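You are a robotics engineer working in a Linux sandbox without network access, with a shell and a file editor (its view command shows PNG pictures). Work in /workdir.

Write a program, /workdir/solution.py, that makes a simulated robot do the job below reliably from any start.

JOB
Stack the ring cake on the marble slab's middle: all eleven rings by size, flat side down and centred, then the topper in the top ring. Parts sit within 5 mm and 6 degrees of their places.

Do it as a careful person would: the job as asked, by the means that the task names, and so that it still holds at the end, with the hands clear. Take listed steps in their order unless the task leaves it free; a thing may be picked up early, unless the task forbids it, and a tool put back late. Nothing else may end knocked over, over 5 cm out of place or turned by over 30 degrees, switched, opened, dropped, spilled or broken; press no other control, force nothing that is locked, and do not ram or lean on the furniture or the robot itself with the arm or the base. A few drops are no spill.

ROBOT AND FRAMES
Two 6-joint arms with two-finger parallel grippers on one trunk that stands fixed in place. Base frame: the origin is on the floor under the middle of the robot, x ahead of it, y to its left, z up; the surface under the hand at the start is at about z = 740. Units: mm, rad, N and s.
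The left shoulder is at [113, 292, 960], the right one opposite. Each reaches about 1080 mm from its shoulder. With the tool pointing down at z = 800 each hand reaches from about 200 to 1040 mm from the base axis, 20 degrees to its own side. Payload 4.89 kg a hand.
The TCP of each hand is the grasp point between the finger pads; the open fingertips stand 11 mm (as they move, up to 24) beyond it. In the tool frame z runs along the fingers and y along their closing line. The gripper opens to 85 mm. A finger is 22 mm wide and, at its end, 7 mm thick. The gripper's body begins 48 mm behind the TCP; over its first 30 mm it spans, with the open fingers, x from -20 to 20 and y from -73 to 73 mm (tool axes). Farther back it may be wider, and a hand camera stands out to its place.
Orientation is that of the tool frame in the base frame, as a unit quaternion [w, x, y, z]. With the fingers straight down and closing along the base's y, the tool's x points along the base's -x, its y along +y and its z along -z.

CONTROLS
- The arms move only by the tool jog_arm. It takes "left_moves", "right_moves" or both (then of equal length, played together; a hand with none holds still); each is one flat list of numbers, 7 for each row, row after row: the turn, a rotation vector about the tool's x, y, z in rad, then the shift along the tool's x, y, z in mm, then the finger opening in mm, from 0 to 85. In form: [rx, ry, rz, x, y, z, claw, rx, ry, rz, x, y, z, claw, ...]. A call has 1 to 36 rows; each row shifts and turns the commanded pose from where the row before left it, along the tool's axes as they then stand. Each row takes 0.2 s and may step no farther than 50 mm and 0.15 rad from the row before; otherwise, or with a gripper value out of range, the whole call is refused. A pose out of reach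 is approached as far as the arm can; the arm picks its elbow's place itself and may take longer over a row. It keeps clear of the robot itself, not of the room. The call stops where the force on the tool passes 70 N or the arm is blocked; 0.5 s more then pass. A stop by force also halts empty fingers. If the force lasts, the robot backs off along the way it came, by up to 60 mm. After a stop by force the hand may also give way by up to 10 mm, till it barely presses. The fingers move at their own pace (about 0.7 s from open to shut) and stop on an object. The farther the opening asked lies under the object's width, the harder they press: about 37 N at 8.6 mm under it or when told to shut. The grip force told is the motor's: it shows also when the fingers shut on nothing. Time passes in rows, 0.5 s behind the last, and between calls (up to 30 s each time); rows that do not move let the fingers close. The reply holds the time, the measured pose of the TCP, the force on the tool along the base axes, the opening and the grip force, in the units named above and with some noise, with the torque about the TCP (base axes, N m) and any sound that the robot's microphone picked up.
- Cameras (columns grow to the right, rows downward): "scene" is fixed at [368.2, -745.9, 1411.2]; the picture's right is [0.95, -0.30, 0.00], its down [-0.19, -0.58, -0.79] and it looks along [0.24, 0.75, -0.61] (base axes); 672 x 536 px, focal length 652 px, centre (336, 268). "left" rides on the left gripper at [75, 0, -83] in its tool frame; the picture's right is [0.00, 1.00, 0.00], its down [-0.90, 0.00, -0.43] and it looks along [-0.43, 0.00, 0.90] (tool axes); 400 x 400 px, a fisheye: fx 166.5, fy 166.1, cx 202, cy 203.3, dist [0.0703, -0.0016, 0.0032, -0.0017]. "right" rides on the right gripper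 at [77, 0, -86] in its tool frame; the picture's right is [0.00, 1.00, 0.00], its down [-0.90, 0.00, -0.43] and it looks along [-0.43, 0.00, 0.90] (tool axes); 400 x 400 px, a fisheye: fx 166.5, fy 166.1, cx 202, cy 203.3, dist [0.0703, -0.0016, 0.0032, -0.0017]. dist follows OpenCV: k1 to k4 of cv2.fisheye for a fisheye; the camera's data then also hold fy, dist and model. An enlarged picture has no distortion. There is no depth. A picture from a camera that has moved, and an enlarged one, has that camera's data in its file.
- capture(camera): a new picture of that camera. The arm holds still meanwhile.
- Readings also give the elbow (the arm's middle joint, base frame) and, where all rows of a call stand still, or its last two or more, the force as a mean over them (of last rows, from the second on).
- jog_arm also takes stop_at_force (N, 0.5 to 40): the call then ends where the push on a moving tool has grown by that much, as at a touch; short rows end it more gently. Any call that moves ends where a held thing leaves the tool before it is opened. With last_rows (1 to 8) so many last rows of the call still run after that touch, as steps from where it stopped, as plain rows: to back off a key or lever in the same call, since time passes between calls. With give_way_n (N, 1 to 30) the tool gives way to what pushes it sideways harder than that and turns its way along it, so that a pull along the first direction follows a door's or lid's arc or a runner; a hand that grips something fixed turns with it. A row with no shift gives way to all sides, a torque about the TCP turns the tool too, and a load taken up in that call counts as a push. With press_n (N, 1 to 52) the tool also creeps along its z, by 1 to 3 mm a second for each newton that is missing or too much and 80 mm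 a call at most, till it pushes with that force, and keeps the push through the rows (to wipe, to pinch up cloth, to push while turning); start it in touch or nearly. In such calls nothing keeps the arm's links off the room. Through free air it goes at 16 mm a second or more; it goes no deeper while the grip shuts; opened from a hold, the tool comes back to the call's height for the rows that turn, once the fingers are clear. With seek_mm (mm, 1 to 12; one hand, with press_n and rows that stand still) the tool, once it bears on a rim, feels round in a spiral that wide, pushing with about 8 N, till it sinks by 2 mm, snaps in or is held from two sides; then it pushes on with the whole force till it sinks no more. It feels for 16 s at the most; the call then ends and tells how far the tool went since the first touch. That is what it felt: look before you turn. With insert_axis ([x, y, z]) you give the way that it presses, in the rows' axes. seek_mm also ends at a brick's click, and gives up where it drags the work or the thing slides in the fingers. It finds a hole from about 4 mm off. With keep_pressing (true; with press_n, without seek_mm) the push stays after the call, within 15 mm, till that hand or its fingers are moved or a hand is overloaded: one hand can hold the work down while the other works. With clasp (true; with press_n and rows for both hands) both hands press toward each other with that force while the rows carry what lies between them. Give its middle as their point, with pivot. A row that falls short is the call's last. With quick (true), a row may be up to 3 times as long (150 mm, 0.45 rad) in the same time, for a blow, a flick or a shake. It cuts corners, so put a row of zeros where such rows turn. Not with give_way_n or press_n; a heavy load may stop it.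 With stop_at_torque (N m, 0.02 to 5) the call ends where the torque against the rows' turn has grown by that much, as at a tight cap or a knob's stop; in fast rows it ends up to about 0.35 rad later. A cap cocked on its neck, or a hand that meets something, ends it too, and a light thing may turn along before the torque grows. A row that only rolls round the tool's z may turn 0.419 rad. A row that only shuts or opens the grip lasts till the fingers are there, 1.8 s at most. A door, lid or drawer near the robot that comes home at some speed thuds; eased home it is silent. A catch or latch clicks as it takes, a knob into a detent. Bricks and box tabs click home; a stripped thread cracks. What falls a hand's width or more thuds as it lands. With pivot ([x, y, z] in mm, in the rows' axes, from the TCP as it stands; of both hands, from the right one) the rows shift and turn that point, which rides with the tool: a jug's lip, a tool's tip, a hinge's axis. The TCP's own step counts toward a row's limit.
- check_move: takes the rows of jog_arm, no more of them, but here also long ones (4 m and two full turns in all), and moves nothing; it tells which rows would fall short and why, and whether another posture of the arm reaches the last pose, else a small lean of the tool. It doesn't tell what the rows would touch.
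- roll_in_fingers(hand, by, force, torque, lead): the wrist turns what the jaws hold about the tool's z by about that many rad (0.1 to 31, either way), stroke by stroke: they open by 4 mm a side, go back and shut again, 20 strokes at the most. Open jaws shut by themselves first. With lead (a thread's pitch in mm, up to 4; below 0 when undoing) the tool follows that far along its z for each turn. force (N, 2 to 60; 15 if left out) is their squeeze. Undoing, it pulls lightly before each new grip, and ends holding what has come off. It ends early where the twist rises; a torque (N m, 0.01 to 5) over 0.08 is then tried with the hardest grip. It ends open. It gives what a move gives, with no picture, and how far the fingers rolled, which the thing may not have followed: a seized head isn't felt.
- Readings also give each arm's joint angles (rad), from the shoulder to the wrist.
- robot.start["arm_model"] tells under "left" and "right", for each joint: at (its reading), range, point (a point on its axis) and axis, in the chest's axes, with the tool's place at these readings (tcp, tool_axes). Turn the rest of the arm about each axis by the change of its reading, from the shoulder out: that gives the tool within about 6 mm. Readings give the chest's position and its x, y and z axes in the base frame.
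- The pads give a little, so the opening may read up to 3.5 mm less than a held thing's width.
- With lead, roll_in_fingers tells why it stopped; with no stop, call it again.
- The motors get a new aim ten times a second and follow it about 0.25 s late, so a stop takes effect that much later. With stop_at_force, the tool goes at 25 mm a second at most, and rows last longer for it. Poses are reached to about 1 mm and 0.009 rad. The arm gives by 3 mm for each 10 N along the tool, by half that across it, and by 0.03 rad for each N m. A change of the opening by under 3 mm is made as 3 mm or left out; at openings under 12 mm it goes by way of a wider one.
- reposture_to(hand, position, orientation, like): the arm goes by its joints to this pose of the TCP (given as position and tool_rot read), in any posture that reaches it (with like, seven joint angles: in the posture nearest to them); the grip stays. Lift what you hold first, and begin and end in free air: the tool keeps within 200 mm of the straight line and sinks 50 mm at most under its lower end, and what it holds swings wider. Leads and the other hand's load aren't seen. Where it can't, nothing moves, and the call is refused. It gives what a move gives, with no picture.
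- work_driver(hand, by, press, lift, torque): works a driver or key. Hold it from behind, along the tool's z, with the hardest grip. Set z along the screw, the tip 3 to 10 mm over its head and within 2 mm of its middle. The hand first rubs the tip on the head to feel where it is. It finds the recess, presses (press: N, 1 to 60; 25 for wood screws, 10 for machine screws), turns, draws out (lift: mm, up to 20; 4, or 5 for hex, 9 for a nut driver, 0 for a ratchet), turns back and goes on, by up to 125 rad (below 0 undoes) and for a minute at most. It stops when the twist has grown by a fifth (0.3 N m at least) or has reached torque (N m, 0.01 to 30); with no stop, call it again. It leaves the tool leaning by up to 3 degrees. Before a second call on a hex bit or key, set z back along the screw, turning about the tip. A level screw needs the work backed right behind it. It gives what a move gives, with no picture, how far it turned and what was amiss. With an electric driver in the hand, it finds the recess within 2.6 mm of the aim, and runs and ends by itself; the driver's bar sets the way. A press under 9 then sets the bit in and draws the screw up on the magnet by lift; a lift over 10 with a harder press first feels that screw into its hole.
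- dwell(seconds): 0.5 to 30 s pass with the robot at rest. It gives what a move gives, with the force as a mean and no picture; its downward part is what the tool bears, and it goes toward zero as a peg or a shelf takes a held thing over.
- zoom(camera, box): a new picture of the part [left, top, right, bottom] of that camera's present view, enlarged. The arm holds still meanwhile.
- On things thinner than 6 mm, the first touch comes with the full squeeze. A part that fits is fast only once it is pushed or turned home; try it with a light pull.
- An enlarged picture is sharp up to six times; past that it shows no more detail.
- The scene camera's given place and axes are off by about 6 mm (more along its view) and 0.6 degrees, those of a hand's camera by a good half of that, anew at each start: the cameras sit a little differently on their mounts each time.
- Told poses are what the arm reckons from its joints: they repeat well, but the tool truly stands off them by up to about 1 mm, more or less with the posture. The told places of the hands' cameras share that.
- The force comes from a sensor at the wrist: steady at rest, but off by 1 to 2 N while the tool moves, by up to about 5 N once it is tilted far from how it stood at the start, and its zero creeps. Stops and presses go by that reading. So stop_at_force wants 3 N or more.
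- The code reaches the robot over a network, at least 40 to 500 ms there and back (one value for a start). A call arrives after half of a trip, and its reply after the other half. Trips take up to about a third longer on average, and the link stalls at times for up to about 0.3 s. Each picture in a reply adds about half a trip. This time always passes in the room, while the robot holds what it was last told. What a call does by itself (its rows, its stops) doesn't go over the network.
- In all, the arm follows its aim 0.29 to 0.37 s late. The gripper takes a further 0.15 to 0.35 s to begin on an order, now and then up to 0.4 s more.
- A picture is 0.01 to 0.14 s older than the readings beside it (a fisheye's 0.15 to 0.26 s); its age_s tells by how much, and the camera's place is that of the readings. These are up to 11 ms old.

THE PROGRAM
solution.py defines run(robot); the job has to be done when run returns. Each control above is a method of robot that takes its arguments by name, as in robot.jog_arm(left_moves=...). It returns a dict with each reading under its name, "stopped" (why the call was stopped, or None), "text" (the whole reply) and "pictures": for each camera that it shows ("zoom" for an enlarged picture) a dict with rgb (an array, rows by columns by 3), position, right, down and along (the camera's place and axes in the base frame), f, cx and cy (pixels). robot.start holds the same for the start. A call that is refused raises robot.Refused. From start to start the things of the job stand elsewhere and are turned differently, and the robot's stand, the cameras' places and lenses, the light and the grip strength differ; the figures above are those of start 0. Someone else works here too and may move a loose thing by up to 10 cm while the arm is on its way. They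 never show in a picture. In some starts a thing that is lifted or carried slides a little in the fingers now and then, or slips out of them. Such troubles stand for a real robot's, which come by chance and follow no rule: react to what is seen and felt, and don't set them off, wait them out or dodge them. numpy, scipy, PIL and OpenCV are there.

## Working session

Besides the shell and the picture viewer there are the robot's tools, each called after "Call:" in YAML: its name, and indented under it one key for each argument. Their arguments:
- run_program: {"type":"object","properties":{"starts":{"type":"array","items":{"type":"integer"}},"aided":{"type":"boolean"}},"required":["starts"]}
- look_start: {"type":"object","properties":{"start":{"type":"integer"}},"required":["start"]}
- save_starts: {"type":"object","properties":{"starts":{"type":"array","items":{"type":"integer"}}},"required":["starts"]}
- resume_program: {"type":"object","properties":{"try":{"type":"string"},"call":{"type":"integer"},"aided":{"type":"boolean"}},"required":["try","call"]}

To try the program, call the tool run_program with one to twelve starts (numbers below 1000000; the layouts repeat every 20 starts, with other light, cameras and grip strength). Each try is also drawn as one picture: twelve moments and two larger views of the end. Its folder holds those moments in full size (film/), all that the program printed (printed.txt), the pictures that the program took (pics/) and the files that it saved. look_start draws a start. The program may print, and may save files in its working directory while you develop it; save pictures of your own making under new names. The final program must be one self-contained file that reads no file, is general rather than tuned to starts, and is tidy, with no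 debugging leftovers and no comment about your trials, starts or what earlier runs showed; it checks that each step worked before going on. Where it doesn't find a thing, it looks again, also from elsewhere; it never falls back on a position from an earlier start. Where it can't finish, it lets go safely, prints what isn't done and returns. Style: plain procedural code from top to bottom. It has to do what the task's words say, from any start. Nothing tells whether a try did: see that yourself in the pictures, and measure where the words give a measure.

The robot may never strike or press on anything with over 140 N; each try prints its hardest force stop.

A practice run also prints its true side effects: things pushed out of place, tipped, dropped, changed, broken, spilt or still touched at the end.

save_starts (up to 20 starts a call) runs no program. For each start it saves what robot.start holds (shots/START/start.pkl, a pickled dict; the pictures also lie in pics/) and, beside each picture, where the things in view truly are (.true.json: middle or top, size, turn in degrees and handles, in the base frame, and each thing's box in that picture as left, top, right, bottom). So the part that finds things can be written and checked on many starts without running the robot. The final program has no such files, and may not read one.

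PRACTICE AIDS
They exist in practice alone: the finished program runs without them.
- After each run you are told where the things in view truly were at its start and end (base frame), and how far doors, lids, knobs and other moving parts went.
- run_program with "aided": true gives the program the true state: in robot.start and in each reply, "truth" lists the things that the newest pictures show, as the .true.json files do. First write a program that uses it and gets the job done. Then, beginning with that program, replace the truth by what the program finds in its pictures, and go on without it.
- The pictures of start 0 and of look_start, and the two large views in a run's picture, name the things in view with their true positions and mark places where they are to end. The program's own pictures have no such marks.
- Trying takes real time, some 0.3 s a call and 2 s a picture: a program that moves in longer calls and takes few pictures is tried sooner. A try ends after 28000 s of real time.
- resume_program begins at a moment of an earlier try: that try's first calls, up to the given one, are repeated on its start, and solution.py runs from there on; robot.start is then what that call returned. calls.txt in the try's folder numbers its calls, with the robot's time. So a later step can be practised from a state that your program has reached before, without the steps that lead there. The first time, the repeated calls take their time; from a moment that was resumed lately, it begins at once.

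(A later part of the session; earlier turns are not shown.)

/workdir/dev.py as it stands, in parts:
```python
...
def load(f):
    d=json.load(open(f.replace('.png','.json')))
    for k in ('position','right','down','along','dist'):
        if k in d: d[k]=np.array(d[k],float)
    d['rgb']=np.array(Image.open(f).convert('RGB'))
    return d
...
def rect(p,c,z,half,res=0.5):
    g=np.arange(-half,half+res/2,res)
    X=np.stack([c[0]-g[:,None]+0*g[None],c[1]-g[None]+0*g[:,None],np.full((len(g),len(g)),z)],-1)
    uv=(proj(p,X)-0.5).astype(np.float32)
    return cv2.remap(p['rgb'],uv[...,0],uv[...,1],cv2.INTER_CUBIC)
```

View /workdir/pics/a.png

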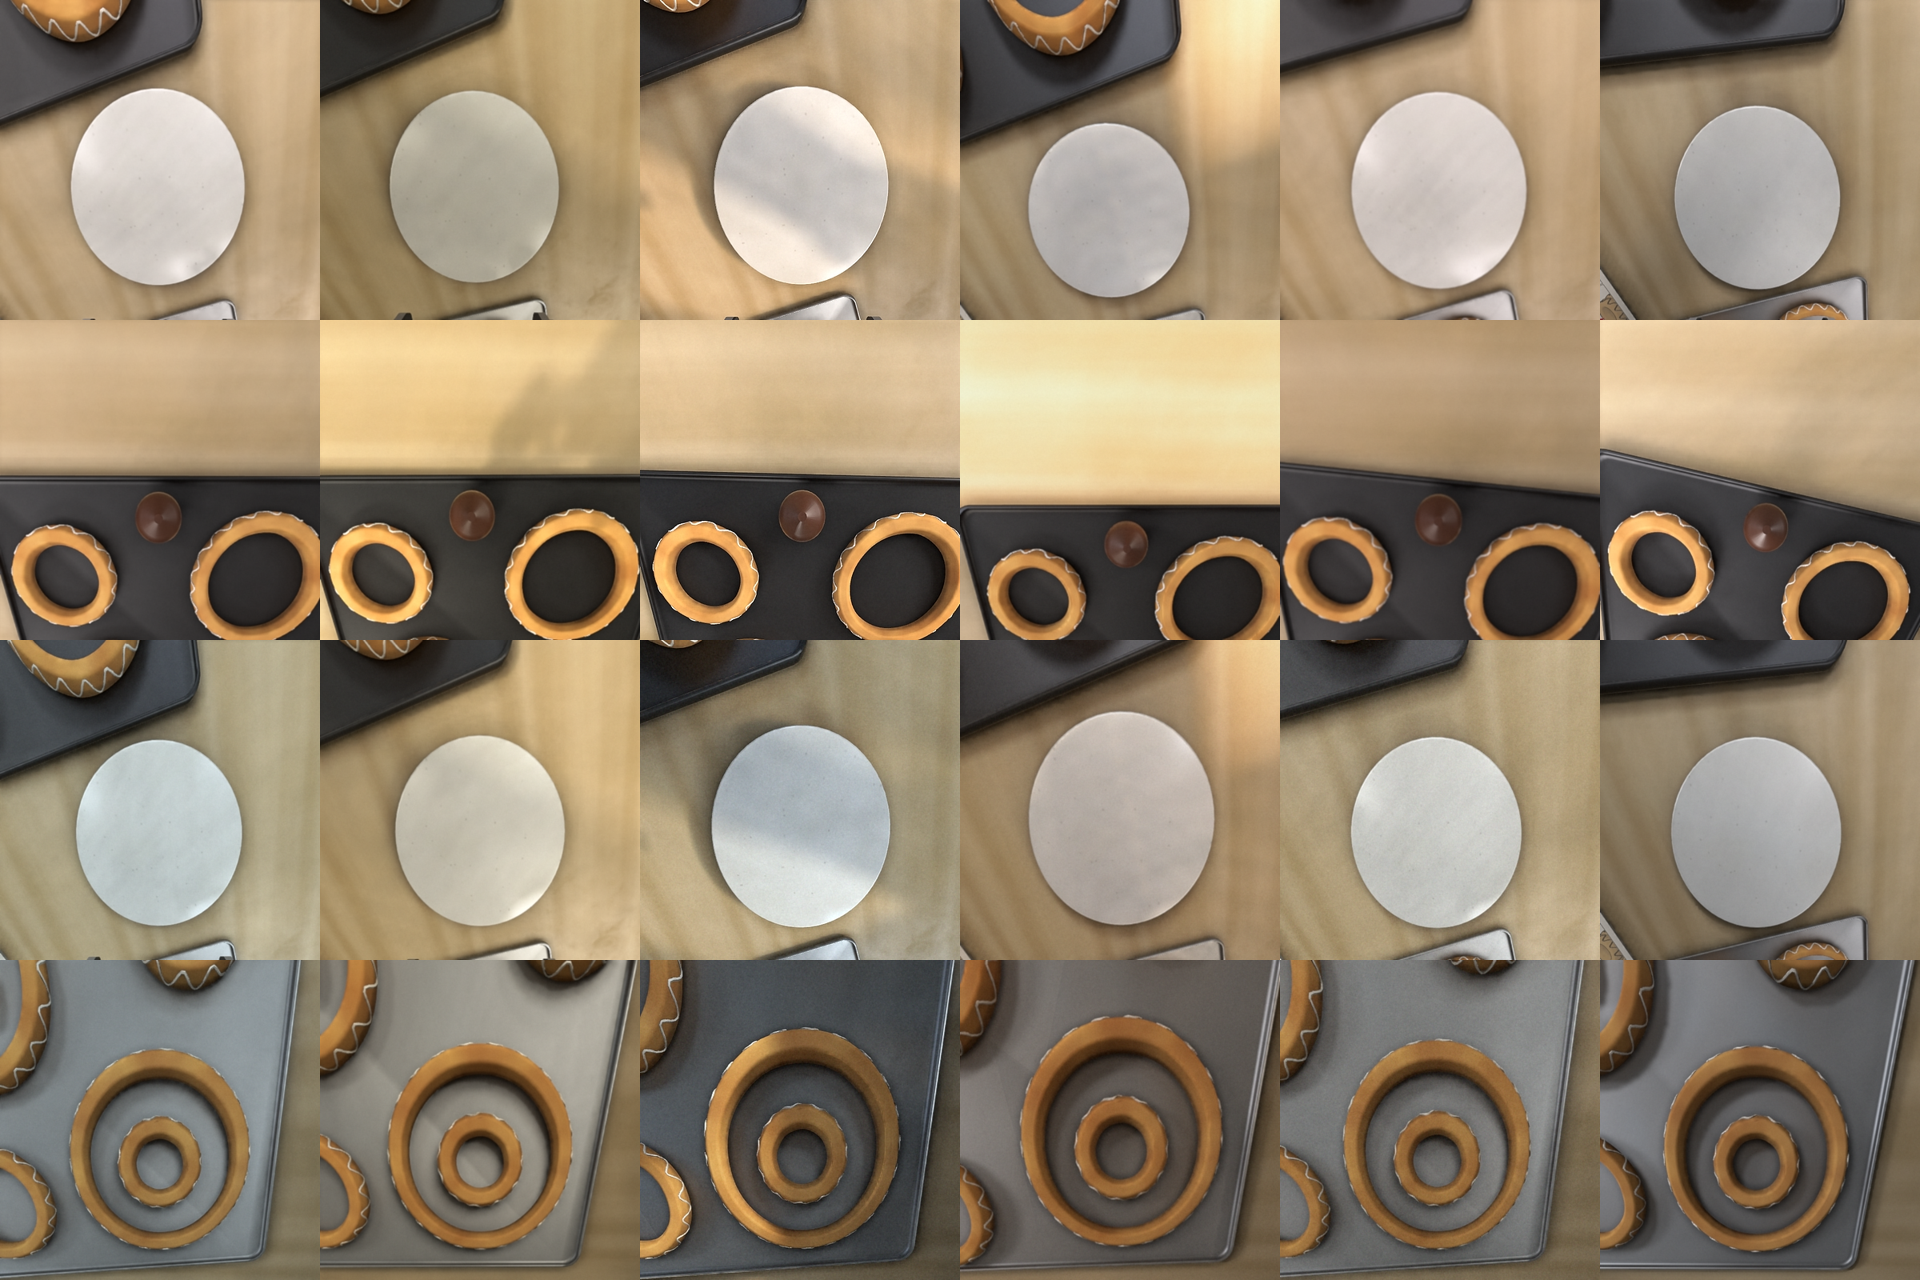

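```bash
cd /workdir; cat > vis.py <<'E'
import numpy as np, cv2
from scipy.optimize import least_squares
from scipy.spatial.transform import Rotation as Rot
TABLE,SHEET,SLAB_TOP=740.,744.,758.
WALL=16.
def turn(rv): return Rot.from_rotvec(rv).as_matrix()
def camera(pic,fix):
    axes=np.stack([pic['right'],pic['down'],pic['along']],1)
    return np.asarray(pic['position'],float)+axes@fix[:3], axes@turn(fix[3:])
def pixels(pic,q):
    if 'dist' in pic:
        r=np.hypot(q[...,0],q[...,1])+1e-9; t=np.arctan2(r,q[...,2]); k=pic['dist']
        s=t*(1+k[0]*t**2+k[1]*t**4+k[2]*t**6+k[3]*t**8)/r
        s=np.where(t<1.4,s,1e3)
        return pic['cx']+pic['f']*s*q[...,0], pic['cy']+pic['fy']*s*q[...,1]
    s=pic['f']/np.maximum(q[...,2],1e-3)
    return pic['cx']+s*q[...,0], pic['cy']+s*q[...,1]
def sample(pic,image,q):
    u,v=pixels(pic,q)
    return cv2.remap(image,(u-0.5).astype(np.float32),(v-0.5).astype(np.float32),cv2.INTER_LINEAR,borderValue=float('nan'))
def warmth(pic):
    rgb=cv2.GaussianBlur(pic['rgb'].astype(np.float32),(0,0),0.7)
    return (rgb[...,0]-rgb[...,2])/(rgb.sum(2)+30)
def ring_rims(d):
    h=np.array([0,6,12,16.]); inset=np.array([0,.4,1.5,3.5])
    return [(h,d/2-inset,1),(h,d/2-WALL+inset,-1)]
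SLAB_RIM=(np.array([-16,-1.]),np.array([90,90.]),1)
def miss(eye,rays,rim):
    """How far rays pass outside a rim, all in the thing's own frame."""
    h,r,side=rim
    t=(h-eye[2])/rays[...,2:3]
    rho=np.hypot(eye[0]+t*rays[...,0:1],eye[1]+t*rays[...,1:2])
    return np.min(side*(rho-r),-1)
def trace(pic,image,fix,origin,axes,rim,reach,n=120):
    """Strongest falling edge near a rim's outline, on n spokes: rays in the camera's frame, strength."""
    eye,cam=camera(pic,fix)
    e=np.linalg.solve(axes,eye-origin)
    a=np.arange(n)*2*np.pi/n; u=np.stack([np.cos(a),np.sin(a),0*a],1)
    h,r,side=rim
    k=e[2]/(e[2]-h); c=e[None,:2]*(1-k[:,None])
    b=u[:,:2]@c.T
    t=b+np.sqrt(np.maximum(b**2-(c**2).sum(1)+(r*k)**2,0))
    t=side*np.max(side*t,1)
    step=0.25; off=np.arange(-reach-1.5,reach+1.6,step)
    P=u[:,None]*(t[:,None]+side*off)[...,None]
    q=(P@axes.T+origin-eye)@cam
    f=sample(pic,image,q)
    m=6
    cs=np.concatenate([np.zeros((n,1)),np.cumsum(f,1)],1)
    drop=(2*cs[:,m:-m]-cs[:,:-2*m]-cs[:,2*m:])/m
    seen=np.isfinite(drop).all(1)
    drop=np.nan_to_num(drop)
    j=np.clip(drop.argmax(1),1,drop.shape[1]-2); i=np.arange(n)
    l,c0,rr=drop[i,j-1],drop[i,j],drop[i,j+1]
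    x=j+np.clip(0.5*(l-rr)/np.minimum(l-2*c0+rr,-1e-9),-1,1)
    P=u*(t+side*(off[0]+(x+m-0.5)*step))[:,None]
    return ((P@axes.T+origin-eye)@cam)[seen],c0[seen]
def misses(pic,fix,origin,axes,rim,rays):
    eye,cam=camera(pic,fix); inv=np.linalg.inv(axes)
    return miss(inv@(eye-origin),rays@(inv@cam).T,rim)
E
cat > t3.py <<'E'
from vis import *
import pickle,sys
np.set_printoptions(precision=2,suppress=True,linewidth=200)
I=np.eye(3)
def calibrate(pics,c):
    x=np.r_[np.zeros(6),c]
    for reach in (25,10,4,2.5):
        E=[trace(p,-warmth(p),x[:6],np.r_[x[6:],SLAB_TOP],I,SLAB_RIM,reach) for p in pics]
        E=[r[s>0.015] for r,s in E]
        def res(x): return np.concatenate([misses(p,x[:6],np.r_[x[6:],SLAB_TOP],I,SLAB_RIM,r) for p,r in zip(pics,E)]+[x[:3]/8,x[3:6]/0.012])
        x=least_squares(res,x,loss='cauchy',f_scale=reach/6,x_scale=[1,1,1,.005,.005,.005,1,1]).x
    r=res(x)[:-6]
    return x,np.median(np.abs(r)),np.mean(np.abs(r)<1)
def fit_ring(p,fix,c,d,z=SHEET):
    c=np.array(c,float); rims=ring_rims(d); im=warmth(p)
    for reach in (7,3,2):
        E=[trace(p,im,fix,np.r_[c,z],I,m,reach) for m in rims]; E=[r[s>0.04] for r,s in E]
        def res(x): return np.concatenate([misses(p,fix,np.r_[x,z],I,m,r) for m,r in zip(rims,E)])
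        c=least_squares(res,c,loss='cauchy',f_scale=1).x
    rr=[misses(p,fix,np.r_[c,z],I,m,r) for m,r in zip(rims,E)]
    return c,[(len(r),round(np.median(r),2),round(np.std(r),2)) for r in rr]
if __name__=='__main__':
  for s in (0,4,8,10,12,19):
    V,T=pickle.load(open(f'runs/017_start{s}/views.pkl','rb'))
    for h in ('right','left'):
        W=[v for v in V if v['h']==h]
        p0,R0=W[0]['pose']
        c=np.array(T['marble']['centre'][:2])
        x,med,fr=calibrate([v['pic'] for v in W if v['tag']=='slab'],c+3)
        print(s,h,'told',R0.T@(W[0]['pic']['position']-p0),'dt',x[:3],'dr',np.degrees(x[3:6]),'slab err',x[6:]-c,round(med,2),round(fr,2))
        for v in W:
            if v['tag']=='lag' or (v['tag'][:4]=='ring' and v['tag'][4:].isdigit()):
                d=int(v['tag'][4:]) if v['tag']!='lag' else (140 if h=='right' else 150)
                t=np.array(T[d]['centre'][:2]); cc,info=fit_ring(v['pic'],x[:6],t+2,d)
                print('     ',v['tag'],cc-t,[tuple(map(float,i)) for i in info])
E
python3 t3.py
```

```text
0 right told [ 76.7  -0.8 -86.1] dt [-0.01  0.2  -0.91] dr [-0.11  0.22  0.07] slab err [ 0.52 -1.92] 0.1 1.0
      lag [-0.33 -2.  ] [(120.0, 0.01, 0.79), (120.0, -0.08, 0.36)]
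      ring140 [-0.39 -1.77] [(120.0, 0.16, 0.79), (120.0, -0.22, 0.36)]
      ring110 [-0.13 -1.5 ] [(120.0, 0.25, 0.88), (120.0, -0.14, 0.23)]
0 left told [ 75.4   1.  -82.5] dt [  0.32   1.56 -11.65] dr [ 0.37 -0.08 -0.04] slab err [0.53 0.4 ] 0.11 1.0
      lag [0.42 1.26] [(120.0, -0.23, 0.31), (120.0, -1.3, 0.28)]
      ring150 [0.09 0.79] [(120.0, -0.08, 0.31), (120.0, -1.41, 0.28)]
      ring80 [-0.36  0.36] [(120.0, 0.21, 0.57), (120.0, -1.19, 0.17)]
4 right told [ 75.8   1.3 -85.8] dt [ 4.43  3.66 -4.85] dr [-0.15  0.27  0.07] slab err [1.76 0.76] 0.07 1.0
      lag [ 1.06 -0.16] [(120.0, 0.06, 0.88), (120.0, 0.02, 0.39)]
      ring140 [1.11 0.06] [(120.0, 0.2, 0.86), (120.0, -0.12, 0.38)]
      ring110 [1.31 0.41] [(120.0, 0.22, 0.98), (120.0, 0.05, 0.21)]
4 left told [ 77.3  -0.7 -85.3] dt [ 0.18  1.17 -4.31] dr [ 0.26 -0.1  -0.05] slab err [-0.05 -0.59] 0.09 1.0
      lag [ 0.43 -0.41] [(120.0, -0.19, 0.39), (120.0, -1.36, 0.27)]
      ring150 [ 0.3  -0.79] [(120.0, 0.03, 0.41), (120.0, -1.59, 0.34)]
      ring80 [ 0.25 -0.04] [(120.0, 0.28, 0.69), (120.0, -1.17, 0.31)]
8 right told [ 76.6  -0.9 -86.3] dt [-2.86  2.    0.1 ] dr [-0.04  0.19  0.07] slab err [ 0.44 -1.51] 0.06 1.0
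      lag [ 0.35 -1.6 ] [(120.0, 0.2, 0.63), (120.0, -0.62, 0.53)]
      ring140 [-0.23 -1.24] [(120.0, 0.25, 0.65), (120.0, -0.7, 0.57)]
      ring110 [ 0.26 -0.85] [(120.0, 0.39, 0.76), (120.0, -0.4, 0.26)]
8 left told [ 77.1   0.6 -86. ] dt [-1.37  0.43  5.13] dr [0.4  0.12 0.05] slab err [-0.05 -0.2 ] 0.08 1.0
      lag [0.01 1.  ] [(120.0, 0.1, 0.37), (120.0, -1.1, 0.46)]
      ring150 [-0.22  0.74] [(120.0, 0.31, 0.36), (120.0, -1.3, 0.47)]
      ring80 [-0.59 -0.26] [(120.0, 0.49, 0.59), (120.0, -0.87, 0.27)]
10 right told [ 75.43   0.2  -86.25] dt [ 5.75 -4.59 -8.21] dr [ 0.02 -0.23 -0.08] slab err [0.91 0.67] 0.14 1.0
      lag [0.95 0.33] [(120.0, 0.2, 0.96), (120.0, 0.03, 0.3)]
      ring140 [0.81 0.23] [(120.0, 0.02, 0.96), (120.0, 0.15, 0.3)]
      ring110 [0.78 0.5 ] [(120.0, 0.03, 1.04), (120.0, 0.19, 0.15)]
10 left told [ 77.5  -0.1 -85.8] dt [-1.83 -0.01 10.57] dr [-0.2  -0.03 -0.01] slab err [-0.57 -0.14] 0.11 1.0
      lag [-0.61 -0.56] [(120.0, 0.32, 0.33), (120.0, -1.49, 0.29)]
      ring150 [-0.79 -0.66] [(120.0, 0.16, 0.33), (120.0, -1.31, 0.27)]
      ring80 [-0.99 -0.4 ] [(120.0, 0.19, 0.62), (120.0, -0.88, 0.18)]
12 right told [ 76.   -1.1 -86.2] dt [ 1.47 -0.24  2.76] dr [ 0.47 -0.14 -0.06] slab err [ 1.   -0.34] 0.11 1.0
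      lag [ 0.95 -2.14] [(120.0, -0.28, 0.84), (120.0, 0.23, 0.37)]
      ring140 [ 1.01 -1.15] [(120.0, -0.02, 0.85), (120.0, 0.02, 0.39)]
      ring110 [ 0.74 -1.01] [(120.0, -0.02, 0.97), (120.0, 0.12, 0.25)]
12 left told [ 77.4    0.45 -85.9 ] dt [ 3.24 -1.2  -2.56] dr [-0.14  0.03  0.01] slab err [-0.56  1.83] 0.11 1.0
      lag [-1.27  1.34] [(120.0, -0.01, 0.31), (120.0, -1.45, 0.26)]
      ring150 [-1.45  1.15] [(120.0, 0.15, 0.3), (120.0, -1.6, 0.28)]
      ring80 [-1.54  0.83] [(120.0, 0.29, 0.56), (120.0, -1.24, 0.21)]
19 right told [ 76.3   1.3 -86. ] dt [-2.54  0.2  -6.24] dr [0.05 0.33 0.08] slab err [0.52 1.48] 0.11 1.0
      lag [1.04 0.33] [(120.0, -0.01, 0.89), (120.0, 0.18, 0.28)]
      ring140 [0.15 1.07] [(120.0, -0.0, 0.92), (120.0, 0.02, 0.3)]
      ring110 [0.06 1.06] [(120.0, 0.09, 0.99), (120.0, 0.12, 0.18)]
19 left told [ 76.7  -0.9 -85.6] dt [ 2.9  -1.25 -3.33] dr [0.31 0.07 0.03] slab err [ 0.17 -0.78] 0.13 1.0
      lag [ 0.39 -0.31] [(120.0, -0.14, 0.36), (120.0, -1.1, 0.25)]
      ring150 [-0.16 -0.84] [(120.0, 0.12, 0.36), (120.0, -1.3, 0.24)]
      ring80 [-0.35 -0.75] [(120.0, 0.25, 0.63), (120.0, -0.96, 0.21)]
```

```bash
cd /workdir; ls; cat lib.py; cat vis.py; cat t3.py
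```

```text
base.py
dev.py
lib.py
pics
runs
sheet.py
shots
solution.py
start0
t1.py
t2.py
t3.py
vis.py
import numpy as np
from scipy.spatial.transform import Rotation as Rot
S={}; CMD={}
Z=np.array([0,0,1.])
def note(r):
    for k,v in r.items():
        if k!='pictures': S[k]=v
    return r
def pose(h):
    w,x,y,z=S[h+'_tool_rot']
    return np.array(S[h+'_position'],float),Rot.from_quat([x,y,z,w]).as_matrix()
def init(robot):
    note(robot.start)
    for h in ('left','right'): CMD[h]=[*pose(h),S[h+'_gripper_width'] if S[h+'_gripper_width']<85 else 85.]
def down(yaw=0.):
    return Rot.from_euler('z',yaw).as_matrix()@np.diag([-1.,1,-1])
def leg(p0,R0,p1,R1,g,step=40,turn=0.14):
    rv=Rot.from_matrix(R0.T@R1).as_rotvec()
    n=int(max(1,np.ceil(np.linalg.norm(p1-p0)/step-1e-6),np.ceil(np.linalg.norm(rv)/turn)))
    out=[];R=R0
    for i in range(n):
        out.append([float(v) for v in [*(rv/n),*(R.T@((p1-p0)/n)),g]])
        R=R@Rot.from_rotvec(rv/n).as_matrix()
    return out
def path(robot,h,pts,**kw):
    p,R,g=CMD[h]; rows=[]
    for w in pts:
        p1=p if w.get('p') is None else np.array(w['p'],float); R1=w.get('R',R); g=w.get('g',g)
        rows+=leg(p,R,p1,R1,g,w.get('step',40)); p,R=p1,R1
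    for i in range(0,len(rows),36):
        r=note(robot.jog_arm(**{h+'_moves':sum(rows[i:i+36],[])},**kw))
        if r['stopped']:
            CMD[h]=[*pose(h),g]
            return r
    CMD[h]=[p,R,g]
    return r
def go(robot,h,p=None,R=None,g=None,step=40,**kw):
    w=dict(p=p,step=step)
    if R is not None: w['R']=R
    if g is not None: w['g']=g
    return path(robot,h,[w],**kw)
def ext(g): return float(np.interp(g,[0,16,30,40,50,60,70,85],[24.2,24.1,23.3,22.2,20.7,18.6,16.0,10.6]))
T={}
def learn(r):
    for t in r.get('truth',[]):
        k=t['name'].split()[0]
        if t['name']=='cake ring':
            k=int(round(max(t['size'][:2])/10)*10)
        T[k]=t
def wf(h): return f"w{S[h+'_gripper_width']} F{S[h+'_finger_force']}"+('*STOP*' if S['stopped'] else '')
def pinch_dir(d,h):
    c=np.array(T[d]['centre'][:2]); best=None
    for a in np.radians(np.arange(0,360,10)):
        u=np.array([np.cos(a),np.sin(a)]); f=c+u*(d/2+12)
        cl=min([np.linalg.norm(f-t['centre'][:2])-t['size'][0]/2 for k,t in T.items() if (isinstance(k,int) and k!=d and np.linalg.norm(c-t['centre'][:2])>20) or k=='chocolate']+[40])
        for k in ('grey','black'):
            t=T[k]; y=np.radians(t['yaw']); q=f-t['centre'][:2]; q=np.array([q@[np.cos(y),np.sin(y)],q@[-np.sin(y),np.cos(y)]])
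            m=np.min(np.array(t['size'][:2])/2-np.abs(q))
            if m>-40: cl=min(cl,m-4)
        sc=min(cl,25)+5*u[1]*(1 if h=='right' else -1)
        if best is None or sc>best[0]: best=(sc,a,cl)
    return best[1],best[2]
def yaw_for(a): return (a-np.pi/2+np.pi/2)%np.pi-np.pi/2
LOG=open('log.txt','w')
def log(*a,end='\n'): print(*a,end=end,file=LOG,flush=True)
ID={}
def learn(r):
    rings=[t for t in r.get('truth',[]) if t['name']=='cake ring']
    for t in r.get('truth',[]):
        if t['name']!='cake ring': T[t['name'].split()[0]]=t
    for t in rings:
        T[int(np.ceil(max(t['size'][:2])/10-0.15)*10)]=t
def clearance(d,a):
    c=np.array(T[d]['centre'][:2]); u=np.array([np.cos(a),np.sin(a)]); f=c+u*(d/2+12)
    cl=min([np.linalg.norm(f-t['centre'][:2])-t['size'][0]/2 for k,t in T.items() if (isinstance(k,int) and k!=d and np.linalg.norm(c-t['centre'][:2])>20) or k=='chocolate']+[40])
    for k in ('grey','black'):
        t=T[k]; y=np.radians(t['yaw']); q=f-t['centre'][:2]; q=np.array([q@[np.cos(y),np.sin(y)],q@[-np.sin(y),np.cos(y)]])
        m=np.min(np.array(t['size'][:2])/2-np.abs(q))
        if m>-40: cl=min(cl,m-4)
    return cl
def survey(robot):
    init(robot); learn(robot.start)
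    for h in ('left','right'):
        if not all(k in T for k in (150,140,130,120,110,100,90,80,'grey','black')):
            go(robot,h,[700,300 if h=='left' else -300,1000]); learn(robot.capture(camera=h)); learn(robot.capture(camera='scene'))
import numpy as np, cv2
from scipy.optimize import least_squares
from scipy.spatial.transform import Rotation as Rot
TABLE,SHEET,SLAB_TOP=740.,744.,758.
WALL=16.
def turn(rv): return Rot.from_rotvec(rv).as_matrix()
def camera(pic,fix):
    axes=np.stack([pic['right'],pic['down'],pic['along']],1)
    return np.asarray(pic['position'],float)+axes@fix[:3], axes@turn(fix[3:])
def pixels(pic,q):
    if 'dist' in pic:
        r=np.hypot(q[...,0],q[...,1])+1e-9; t=np.arctan2(r,q[...,2]); k=pic['dist']
        s=t*(1+k[0]*t**2+k[1]*t**4+k[2]*t**6+k[3]*t**8)/r
        s=np.where(t<1.4,s,1e3)
        return pic['cx']+pic['f']*s*q[...,0], pic['cy']+pic['fy']*s*q[...,1]
    s=pic['f']/np.maximum(q[...,2],1e-3)
    return pic['cx']+s*q[...,0], pic['cy']+s*q[...,1]
def sample(pic,image,q):
    u,v=pixels(pic,q)
    return cv2.remap(image,(u-0.5).astype(np.float32),(v-0.5).astype(np.float32),cv2.INTER_LINEAR,borderValue=float('nan'))
def warmth(pic):
    rgb=cv2.GaussianBlur(pic['rgb'].astype(np.float32),(0,0),0.7)
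    return (rgb[...,0]-rgb[...,2])/(rgb.sum(2)+30)
def ring_rims(d):
    h=np.array([0,6,12,16.]); inset=np.array([0,.4,1.5,3.5])
    return [(h,d/2-inset,1),(h,d/2-WALL+inset,-1)]
SLAB_RIM=(np.array([-16,-1.]),np.array([90,90.]),1)
def miss(eye,rays,rim):
    """How far rays pass outside a rim, all in the thing's own frame."""
    h,r,side=rim
    t=(h-eye[2])/rays[...,2:3]
    rho=np.hypot(eye[0]+t*rays[...,0:1],eye[1]+t*rays[...,1:2])
    return np.min(side*(rho-r),-1)
def trace(pic,image,fix,origin,axes,rim,reach,n=120):
    """Strongest falling edge near a rim's outline, on n spokes: rays in the camera's frame, strength."""
    eye,cam=camera(pic,fix)
    e=np.linalg.solve(axes,eye-origin)
    a=np.arange(n)*2*np.pi/n; u=np.stack([np.cos(a),np.sin(a),0*a],1)
    h,r,side=rim
    k=e[2]/(e[2]-h); c=e[None,:2]*(1-k[:,None])
    b=u[:,:2]@c.T
    t=b+np.sqrt(np.maximum(b**2-(c**2).sum(1)+(r*k)**2,0))
    t=side*np.max(side*t,1)
    step=0.25; off=np.arange(-reach-1.5,reach+1.6,step)
    P=u[:,None]*(t[:,None]+side*off)[...,None]
    q=(P@axes.T+origin-eye)@cam
    f=sample(pic,image,q)
    m=6
    cs=np.concatenate([np.zeros((n,1)),np.cumsum(f,1)],1)
    drop=(2*cs[:,m:-m]-cs[:,:-2*m]-cs[:,2*m:])/m
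    seen=np.isfinite(drop).all(1)
    drop=np.nan_to_num(drop)
    j=np.clip(drop.argmax(1),1,drop.shape[1]-2); i=np.arange(n)
    l,c0,rr=drop[i,j-1],drop[i,j],drop[i,j+1]
    x=j+np.clip(0.5*(l-rr)/np.minimum(l-2*c0+rr,-1e-9),-1,1)
    P=u*(t+side*(off[0]+(x+m-0.5)*step))[:,None]
    return ((P@axes.T+origin-eye)@cam)[seen],c0[seen]
def misses(pic,fix,origin,axes,rim,rays):
    eye,cam=camera(pic,fix); inv=np.linalg.inv(axes)
    return miss(inv@(eye-origin),rays@(inv@cam).T,rim)
from vis import *
import pickle,sys
np.set_printoptions(precision=2,suppress=True,linewidth=200)
I=np.eye(3)
def calibrate(pics,c):
    x=np.r_[np.zeros(6),c]
    for reach in (25,10,4,2.5):
        E=[trace(p,-warmth(p),x[:6],np.r_[x[6:],SLAB_TOP],I,SLAB_RIM,reach) for p in pics]
        E=[r[s>0.015] for r,s in E]
        def res(x): return np.concatenate([misses(p,x[:6],np.r_[x[6:],SLAB_TOP],I,SLAB_RIM,r) for p,r in zip(pics,E)]+[x[:3]/8,x[3:6]/0.012])
        x=least_squares(res,x,loss='cauchy',f_scale=reach/6,x_scale=[1,1,1,.005,.005,.005,1,1]).x
    r=res(x)[:-6]
    return x,np.median(np.abs(r)),np.mean(np.abs(r)<1)
def fit_ring(p,fix,c,d,z=SHEET):
    c=np.array(c,float); rims=ring_rims(d); im=warmth(p)
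    for reach in (7,3,2):
        E=[trace(p,im,fix,np.r_[c,z],I,m,reach) for m in rims]; E=[r[s>0.04] for r,s in E]
        def res(x): return np.concatenate([misses(p,fix,np.r_[x,z],I,m,r) for m,r in zip(rims,E)])
        c=least_squares(res,c,loss='cauchy',f_scale=1).x
    rr=[misses(p,fix,np.r_[c,z],I,m,r) for m,r in zip(rims,E)]
    return c,[(len(r),round(np.median(r),2),round(np.std(r),2)) for r in rr]
if __name__=='__main__':
  for s in (0,4,8,10,12,19):
    V,T=pickle.load(open(f'runs/017_start{s}/views.pkl','rb'))
    for h in ('right','left'):
        W=[v for v in V if v['h']==h]
        p0,R0=W[0]['pose']
        c=np.array(T['marble']['centre'][:2])
        x,med,fr=calibrate([v['pic'] for v in W if v['tag']=='slab'],c+3)
        print(s,h,'told',R0.T@(W[0]['pic']['position']-p0),'dt',x[:3],'dr',np.degrees(x[3:6]),'slab err',x[6:]-c,round(med,2),round(fr,2))
        for v in W:
            if v['tag']=='lag' or (v['tag'][:4]=='ring' and v['tag'][4:].isdigit()):
                d=int(v['tag'][4:]) if v['tag']!='lag' else (140 if h=='right' else 150)
                t=np.array(T[d]['centre'][:2]); cc,info=fit_ring(v['pic'],x[:6],t+2,d)
                print('     ',v['tag'],cc-t,[tuple(map(float,i)) for i in info])
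```

```bash
cd /workdir; cat dev.py; cat sheet.py; ls shots/0 shots/0/pics; cat shots/0/pics/*scene.true.json | head -c 3000; sed -n '/^def run/,$p' solution.py
```

```text
import json,numpy as np,cv2
from PIL import Image
def load(f):
    d=json.load(open(f.replace('.png','.json')))
    for k in ('position','right','down','along','dist'):
        if k in d: d[k]=np.array(d[k],float)
    d['rgb']=np.array(Image.open(f).convert('RGB'))
    return d
def proj(p,X):
    q=(X-p['position'])@np.stack([p['right'],p['down'],p['along']],1)
    if 'dist' in p:
        r=np.hypot(q[...,0],q[...,1])+1e-9; t=np.arctan2(r,q[...,2]); k=p['dist']
        s=t*(1+k[0]*t**2+k[1]*t**4+k[2]*t**6+k[3]*t**8)/r
        return np.stack([p['cx']+p['f']*s*q[...,0],p['cy']+p['fy']*s*q[...,1]],-1)
    return np.stack([p['cx']+p['f']*q[...,0]/q[...,2],p['cy']+p['f']*q[...,1]/q[...,2]],-1)
def rect(p,c,z,half,res=0.5):
    g=np.arange(-half,half+res/2,res)
    X=np.stack([c[0]-g[:,None]+0*g[None],c[1]-g[None]+0*g[:,None],np.full((len(g),len(g)),z)],-1)
    uv=(proj(p,X)-0.5).astype(np.float32)
    return cv2.remap(p['rgb'],uv[...,0],uv[...,1],cv2.INTER_CUBIC)
import sys,glob
from PIL import Image, ImageDraw
def sheet(fs,out,cell=500,cols=4):
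    rows=(len(fs)+cols-1)//cols
    W=Image.new('RGB',(cell*cols,cell*rows))
    for i,f in enumerate(fs):
        im=Image.open(f).convert('RGB'); s=cell/max(im.size)
        im=im.resize((int(im.size[0]*s),int(im.size[1]*s)),Image.LANCZOS)
        ImageDraw.Draw(im).text((3,3),f.split('/')[-1],fill=(0,255,0))
        W.paste(im,((i%cols)*cell,(i//cols)*cell))
    W.save(out)
if __name__=='__main__':
    sheet(sys.argv[3:],'pics/a.png',int(sys.argv[1]),int(sys.argv[2]))
shots/0:
pics
start.pkl

shots/0/pics:
000_left.json
000_left.png
000_left.true.json
000_right.json
000_right.png
000_right.true.json
000_scene.json
000_scene.png
000_scene.true.json
{"time_s": 0.0, "things": [{"name": "marble cake slab", "centre": [552.0, 62.0, 749.0], "size": [180.0, 180.0, 18.0], "yaw": -91.0, "tilt": 0, "foot_top_z": [740.0, 758.0], "box": [240, 243, 352, 318]}, {"name": "cake ring", "centre": [680.0, 432.0, 752.0], "size": [150.0, 150.0, 16.0], "yaw": 94.0, "tilt": 0, "foot_top_z": [744.0, 760.0], "box": [275, 144, 347, 183]}, {"name": "cake ring", "centre": [698.0, -271.0, 752.0], "size": [140.0, 140.0, 16.0], "yaw": 130.0, "tilt": 0, "foot_top_z": [744.0, 760.0], "box": [415, 368, 526, 458]}, {"name": "cake ring", "centre": [565.0, 294.0, 752.0], "size": [130.0, 130.0, 16.0], "yaw": 174.0, "tilt": 0, "foot_top_z": [744.0, 760.0], "box": [238, 184, 307, 226]}, {"name": "cake ring", "centre": [568.0, -131.0, 752.0], "size": [120.0, 120.0, 16.0], "yaw": -150.0, "tilt": 0, "foot_top_z": [744.0, 760.0], "box": [298, 325, 384, 392]}, {"name": "cake ring", "centre": [714.0, -121.0, 752.0], "size": [110.0, 110.0, 16.0], "yaw": -110.0, "tilt": 0, "foot_top_z": [744.0, 760.0], "box": [396, 305, 472, 362]}, {"name": "cake ring", "centre": [714.0, 284.0, 752.0], "size": [100.0, 100.0, 16.0],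 "yaw": -66.0, "tilt": 0, "foot_top_z": [744.0, 760.0], "box": [323, 180, 375, 212]}, {"name": "cake ring", "centre": [563.0, -305.0, 752.0], "size": [90.0, 90.0, 16.0], "yaw": -30.0, "tilt": 0, "foot_top_z": [744.0, 760.0], "box": [343, 424, 419, 492]}, {"name": "cake ring", "centre": [533.0, 453.0, 752.0], "size": [80.0, 80.0, 16.0], "yaw": 14.0, "tilt": 0, "foot_top_z": [744.0, 760.0], "box": [220, 156, 260, 180]}, {"name": "cake ring", "centre": [680.0, 432.0, 752.0], "size": [70.0, 70.0, 16.0], "yaw": 54.0, "tilt": 0, "foot_top_z": [744.0, 760.0], "box": [294, 152, 326, 174]}, {"name": "cake ring", "centre": [698.0, -271.0, 752.0], "size": [60.0, 60.0, 16.0], "yaw": 90.0, "tilt": 0, "foot_top_z": [744.0, 760.0], "box": [445, 390, 494, 432]}, {"name": "cake ring", "centre": [565.0, 294.0, 752.0], "size": [50.0, 50.0, 16.0], "yaw": 134.0, "tilt": 0, "foot_top_z": [744.0, 760.0], "box": [259, 194, 286, 214]}, {"name": "chocolate topper", "centre": [513.0, -221.0, 765.0], "size": [36.0, 36.0, 43.0], "yaw": 90.0, "tilt": 0, "foot_top_z": [744.0, 787.0], "box": [308, 392, 336, 422]}, {"name": "grey baking sheet", "centre": [626.0, 369.0, 744.0], "size": [320.0, 310.0, 9.0], "yaw": -86.0, "tilt": 0, "foot_top_z": [740.0, 749.0], "box": [203, 141, 395, 242]}, {"name": "black baking sheet", "centre": [638.0, -205.0, 744.0], "size": [320.0, 310.0, 9.0], "yaw": -90.0, "tilt": 0, "foot_top_z": [740.0, 749.0], "box": [271, 294, 569, 519]}, {"name": "ring cake leaflet", "centre": [917.0, 95.0, 873.0], "size": [420.0, 193.0, 265.0], "yaw": -89.0, "tilt": 0, "foot_top_z": [740.0, 1005.0], "box": [394, 49, 630, 321]}]}def run(robot):
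    survey(robot)
    c=T['marble']['centre']
    for h,sh,ds in (('right','black',(140,110,'chocolate')),('left','grey',(150,80))):
        o='left' if h=='right' else 'right'
        go(robot,o,[450,400 if o=='left' else -400,1000])
        view(robot,h,c,0,1080,125,'wide')
        r=robot.capture(camera=h); V.append(dict(h=h,tag='fish',pic=r['pictures'][h],pose=pose(h)))
        view(robot,h,c,1.3,960,95,'slab')
        view(robot,h,c,0,1080,75,'slab')
        view(robot,h,c,-1.3,960,95,'slab')
        view(robot,h,c,-1.3,1080,125,'wide')
        view(robot,h,T[sh]['centre'],0,1080,125,'wide')
        r=robot.capture(camera=h); V.append(dict(h=h,tag='fish',pic=r['pictures'][h],pose=pose(h)))
        view(robot,h,T[ds[0]]['centre'],0,960,80,'lag',0)
        for d in ds: view(robot,h,T[d]['centre'],0,960,80,'ring%s'%d)
    pickle.dump((V,T),open('views.pkl','wb'))
```

View /workdir/start0/pics/000_scene.png

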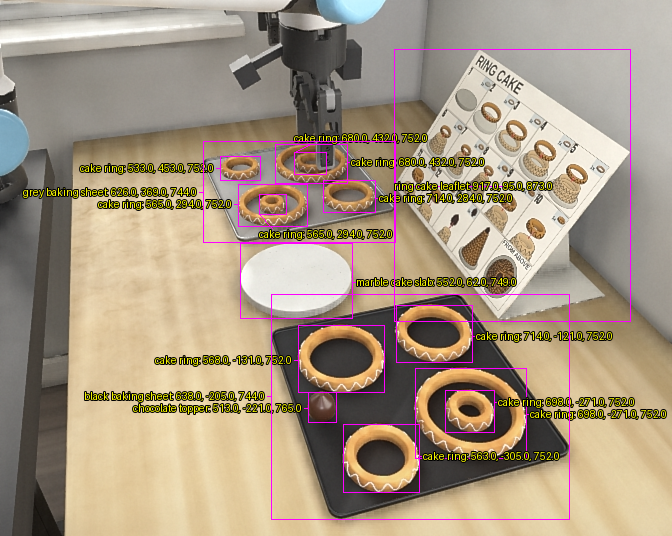

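```bash
cd /workdir; cat > t4.py <<'E'
import pickle,numpy as np,cv2
from dev import *
ims=[]
for s in (0,4,8,10,12,19):
    V,T=pickle.load(open(f'runs/017_start{s}/views.pkl','rb'))
    row=[]
    for v in V:
        if v['tag']=='fish' and len(row)<4:
            p=v['pic']; 
            for k in ('position','right','down','along'): p[k]=np.array(p[k],float)
            row.append(rect(p,p['position'][:2],754,250,1.5))
    ims.append(np.hstack(row))
cv2.imwrite('pics/a.png',np.vstack(ims)[...,::-1])
E
python3 t4.py; sed -n '/^def view/,/^def run/p' solution.py
```

```text
def view(robot,h,foot,yaw,cz,half,tag,still=3):
    R=down(yaw); p=np.array([foot[0],foot[1],cz])-R@np.array([76,0,-85.])
    path(robot,h,[dict(p=p,R=R,g=85)]+[dict()]*still)
    r=robot.zoom(camera=h,box=[202-half,129-min(half,129),202+half,129-min(half,129)+2*half]); learn(r)
    V.append(dict(h=h,tag=tag,pic=r['pictures']['zoom'],pose=pose(h)))
def run(robot):
```

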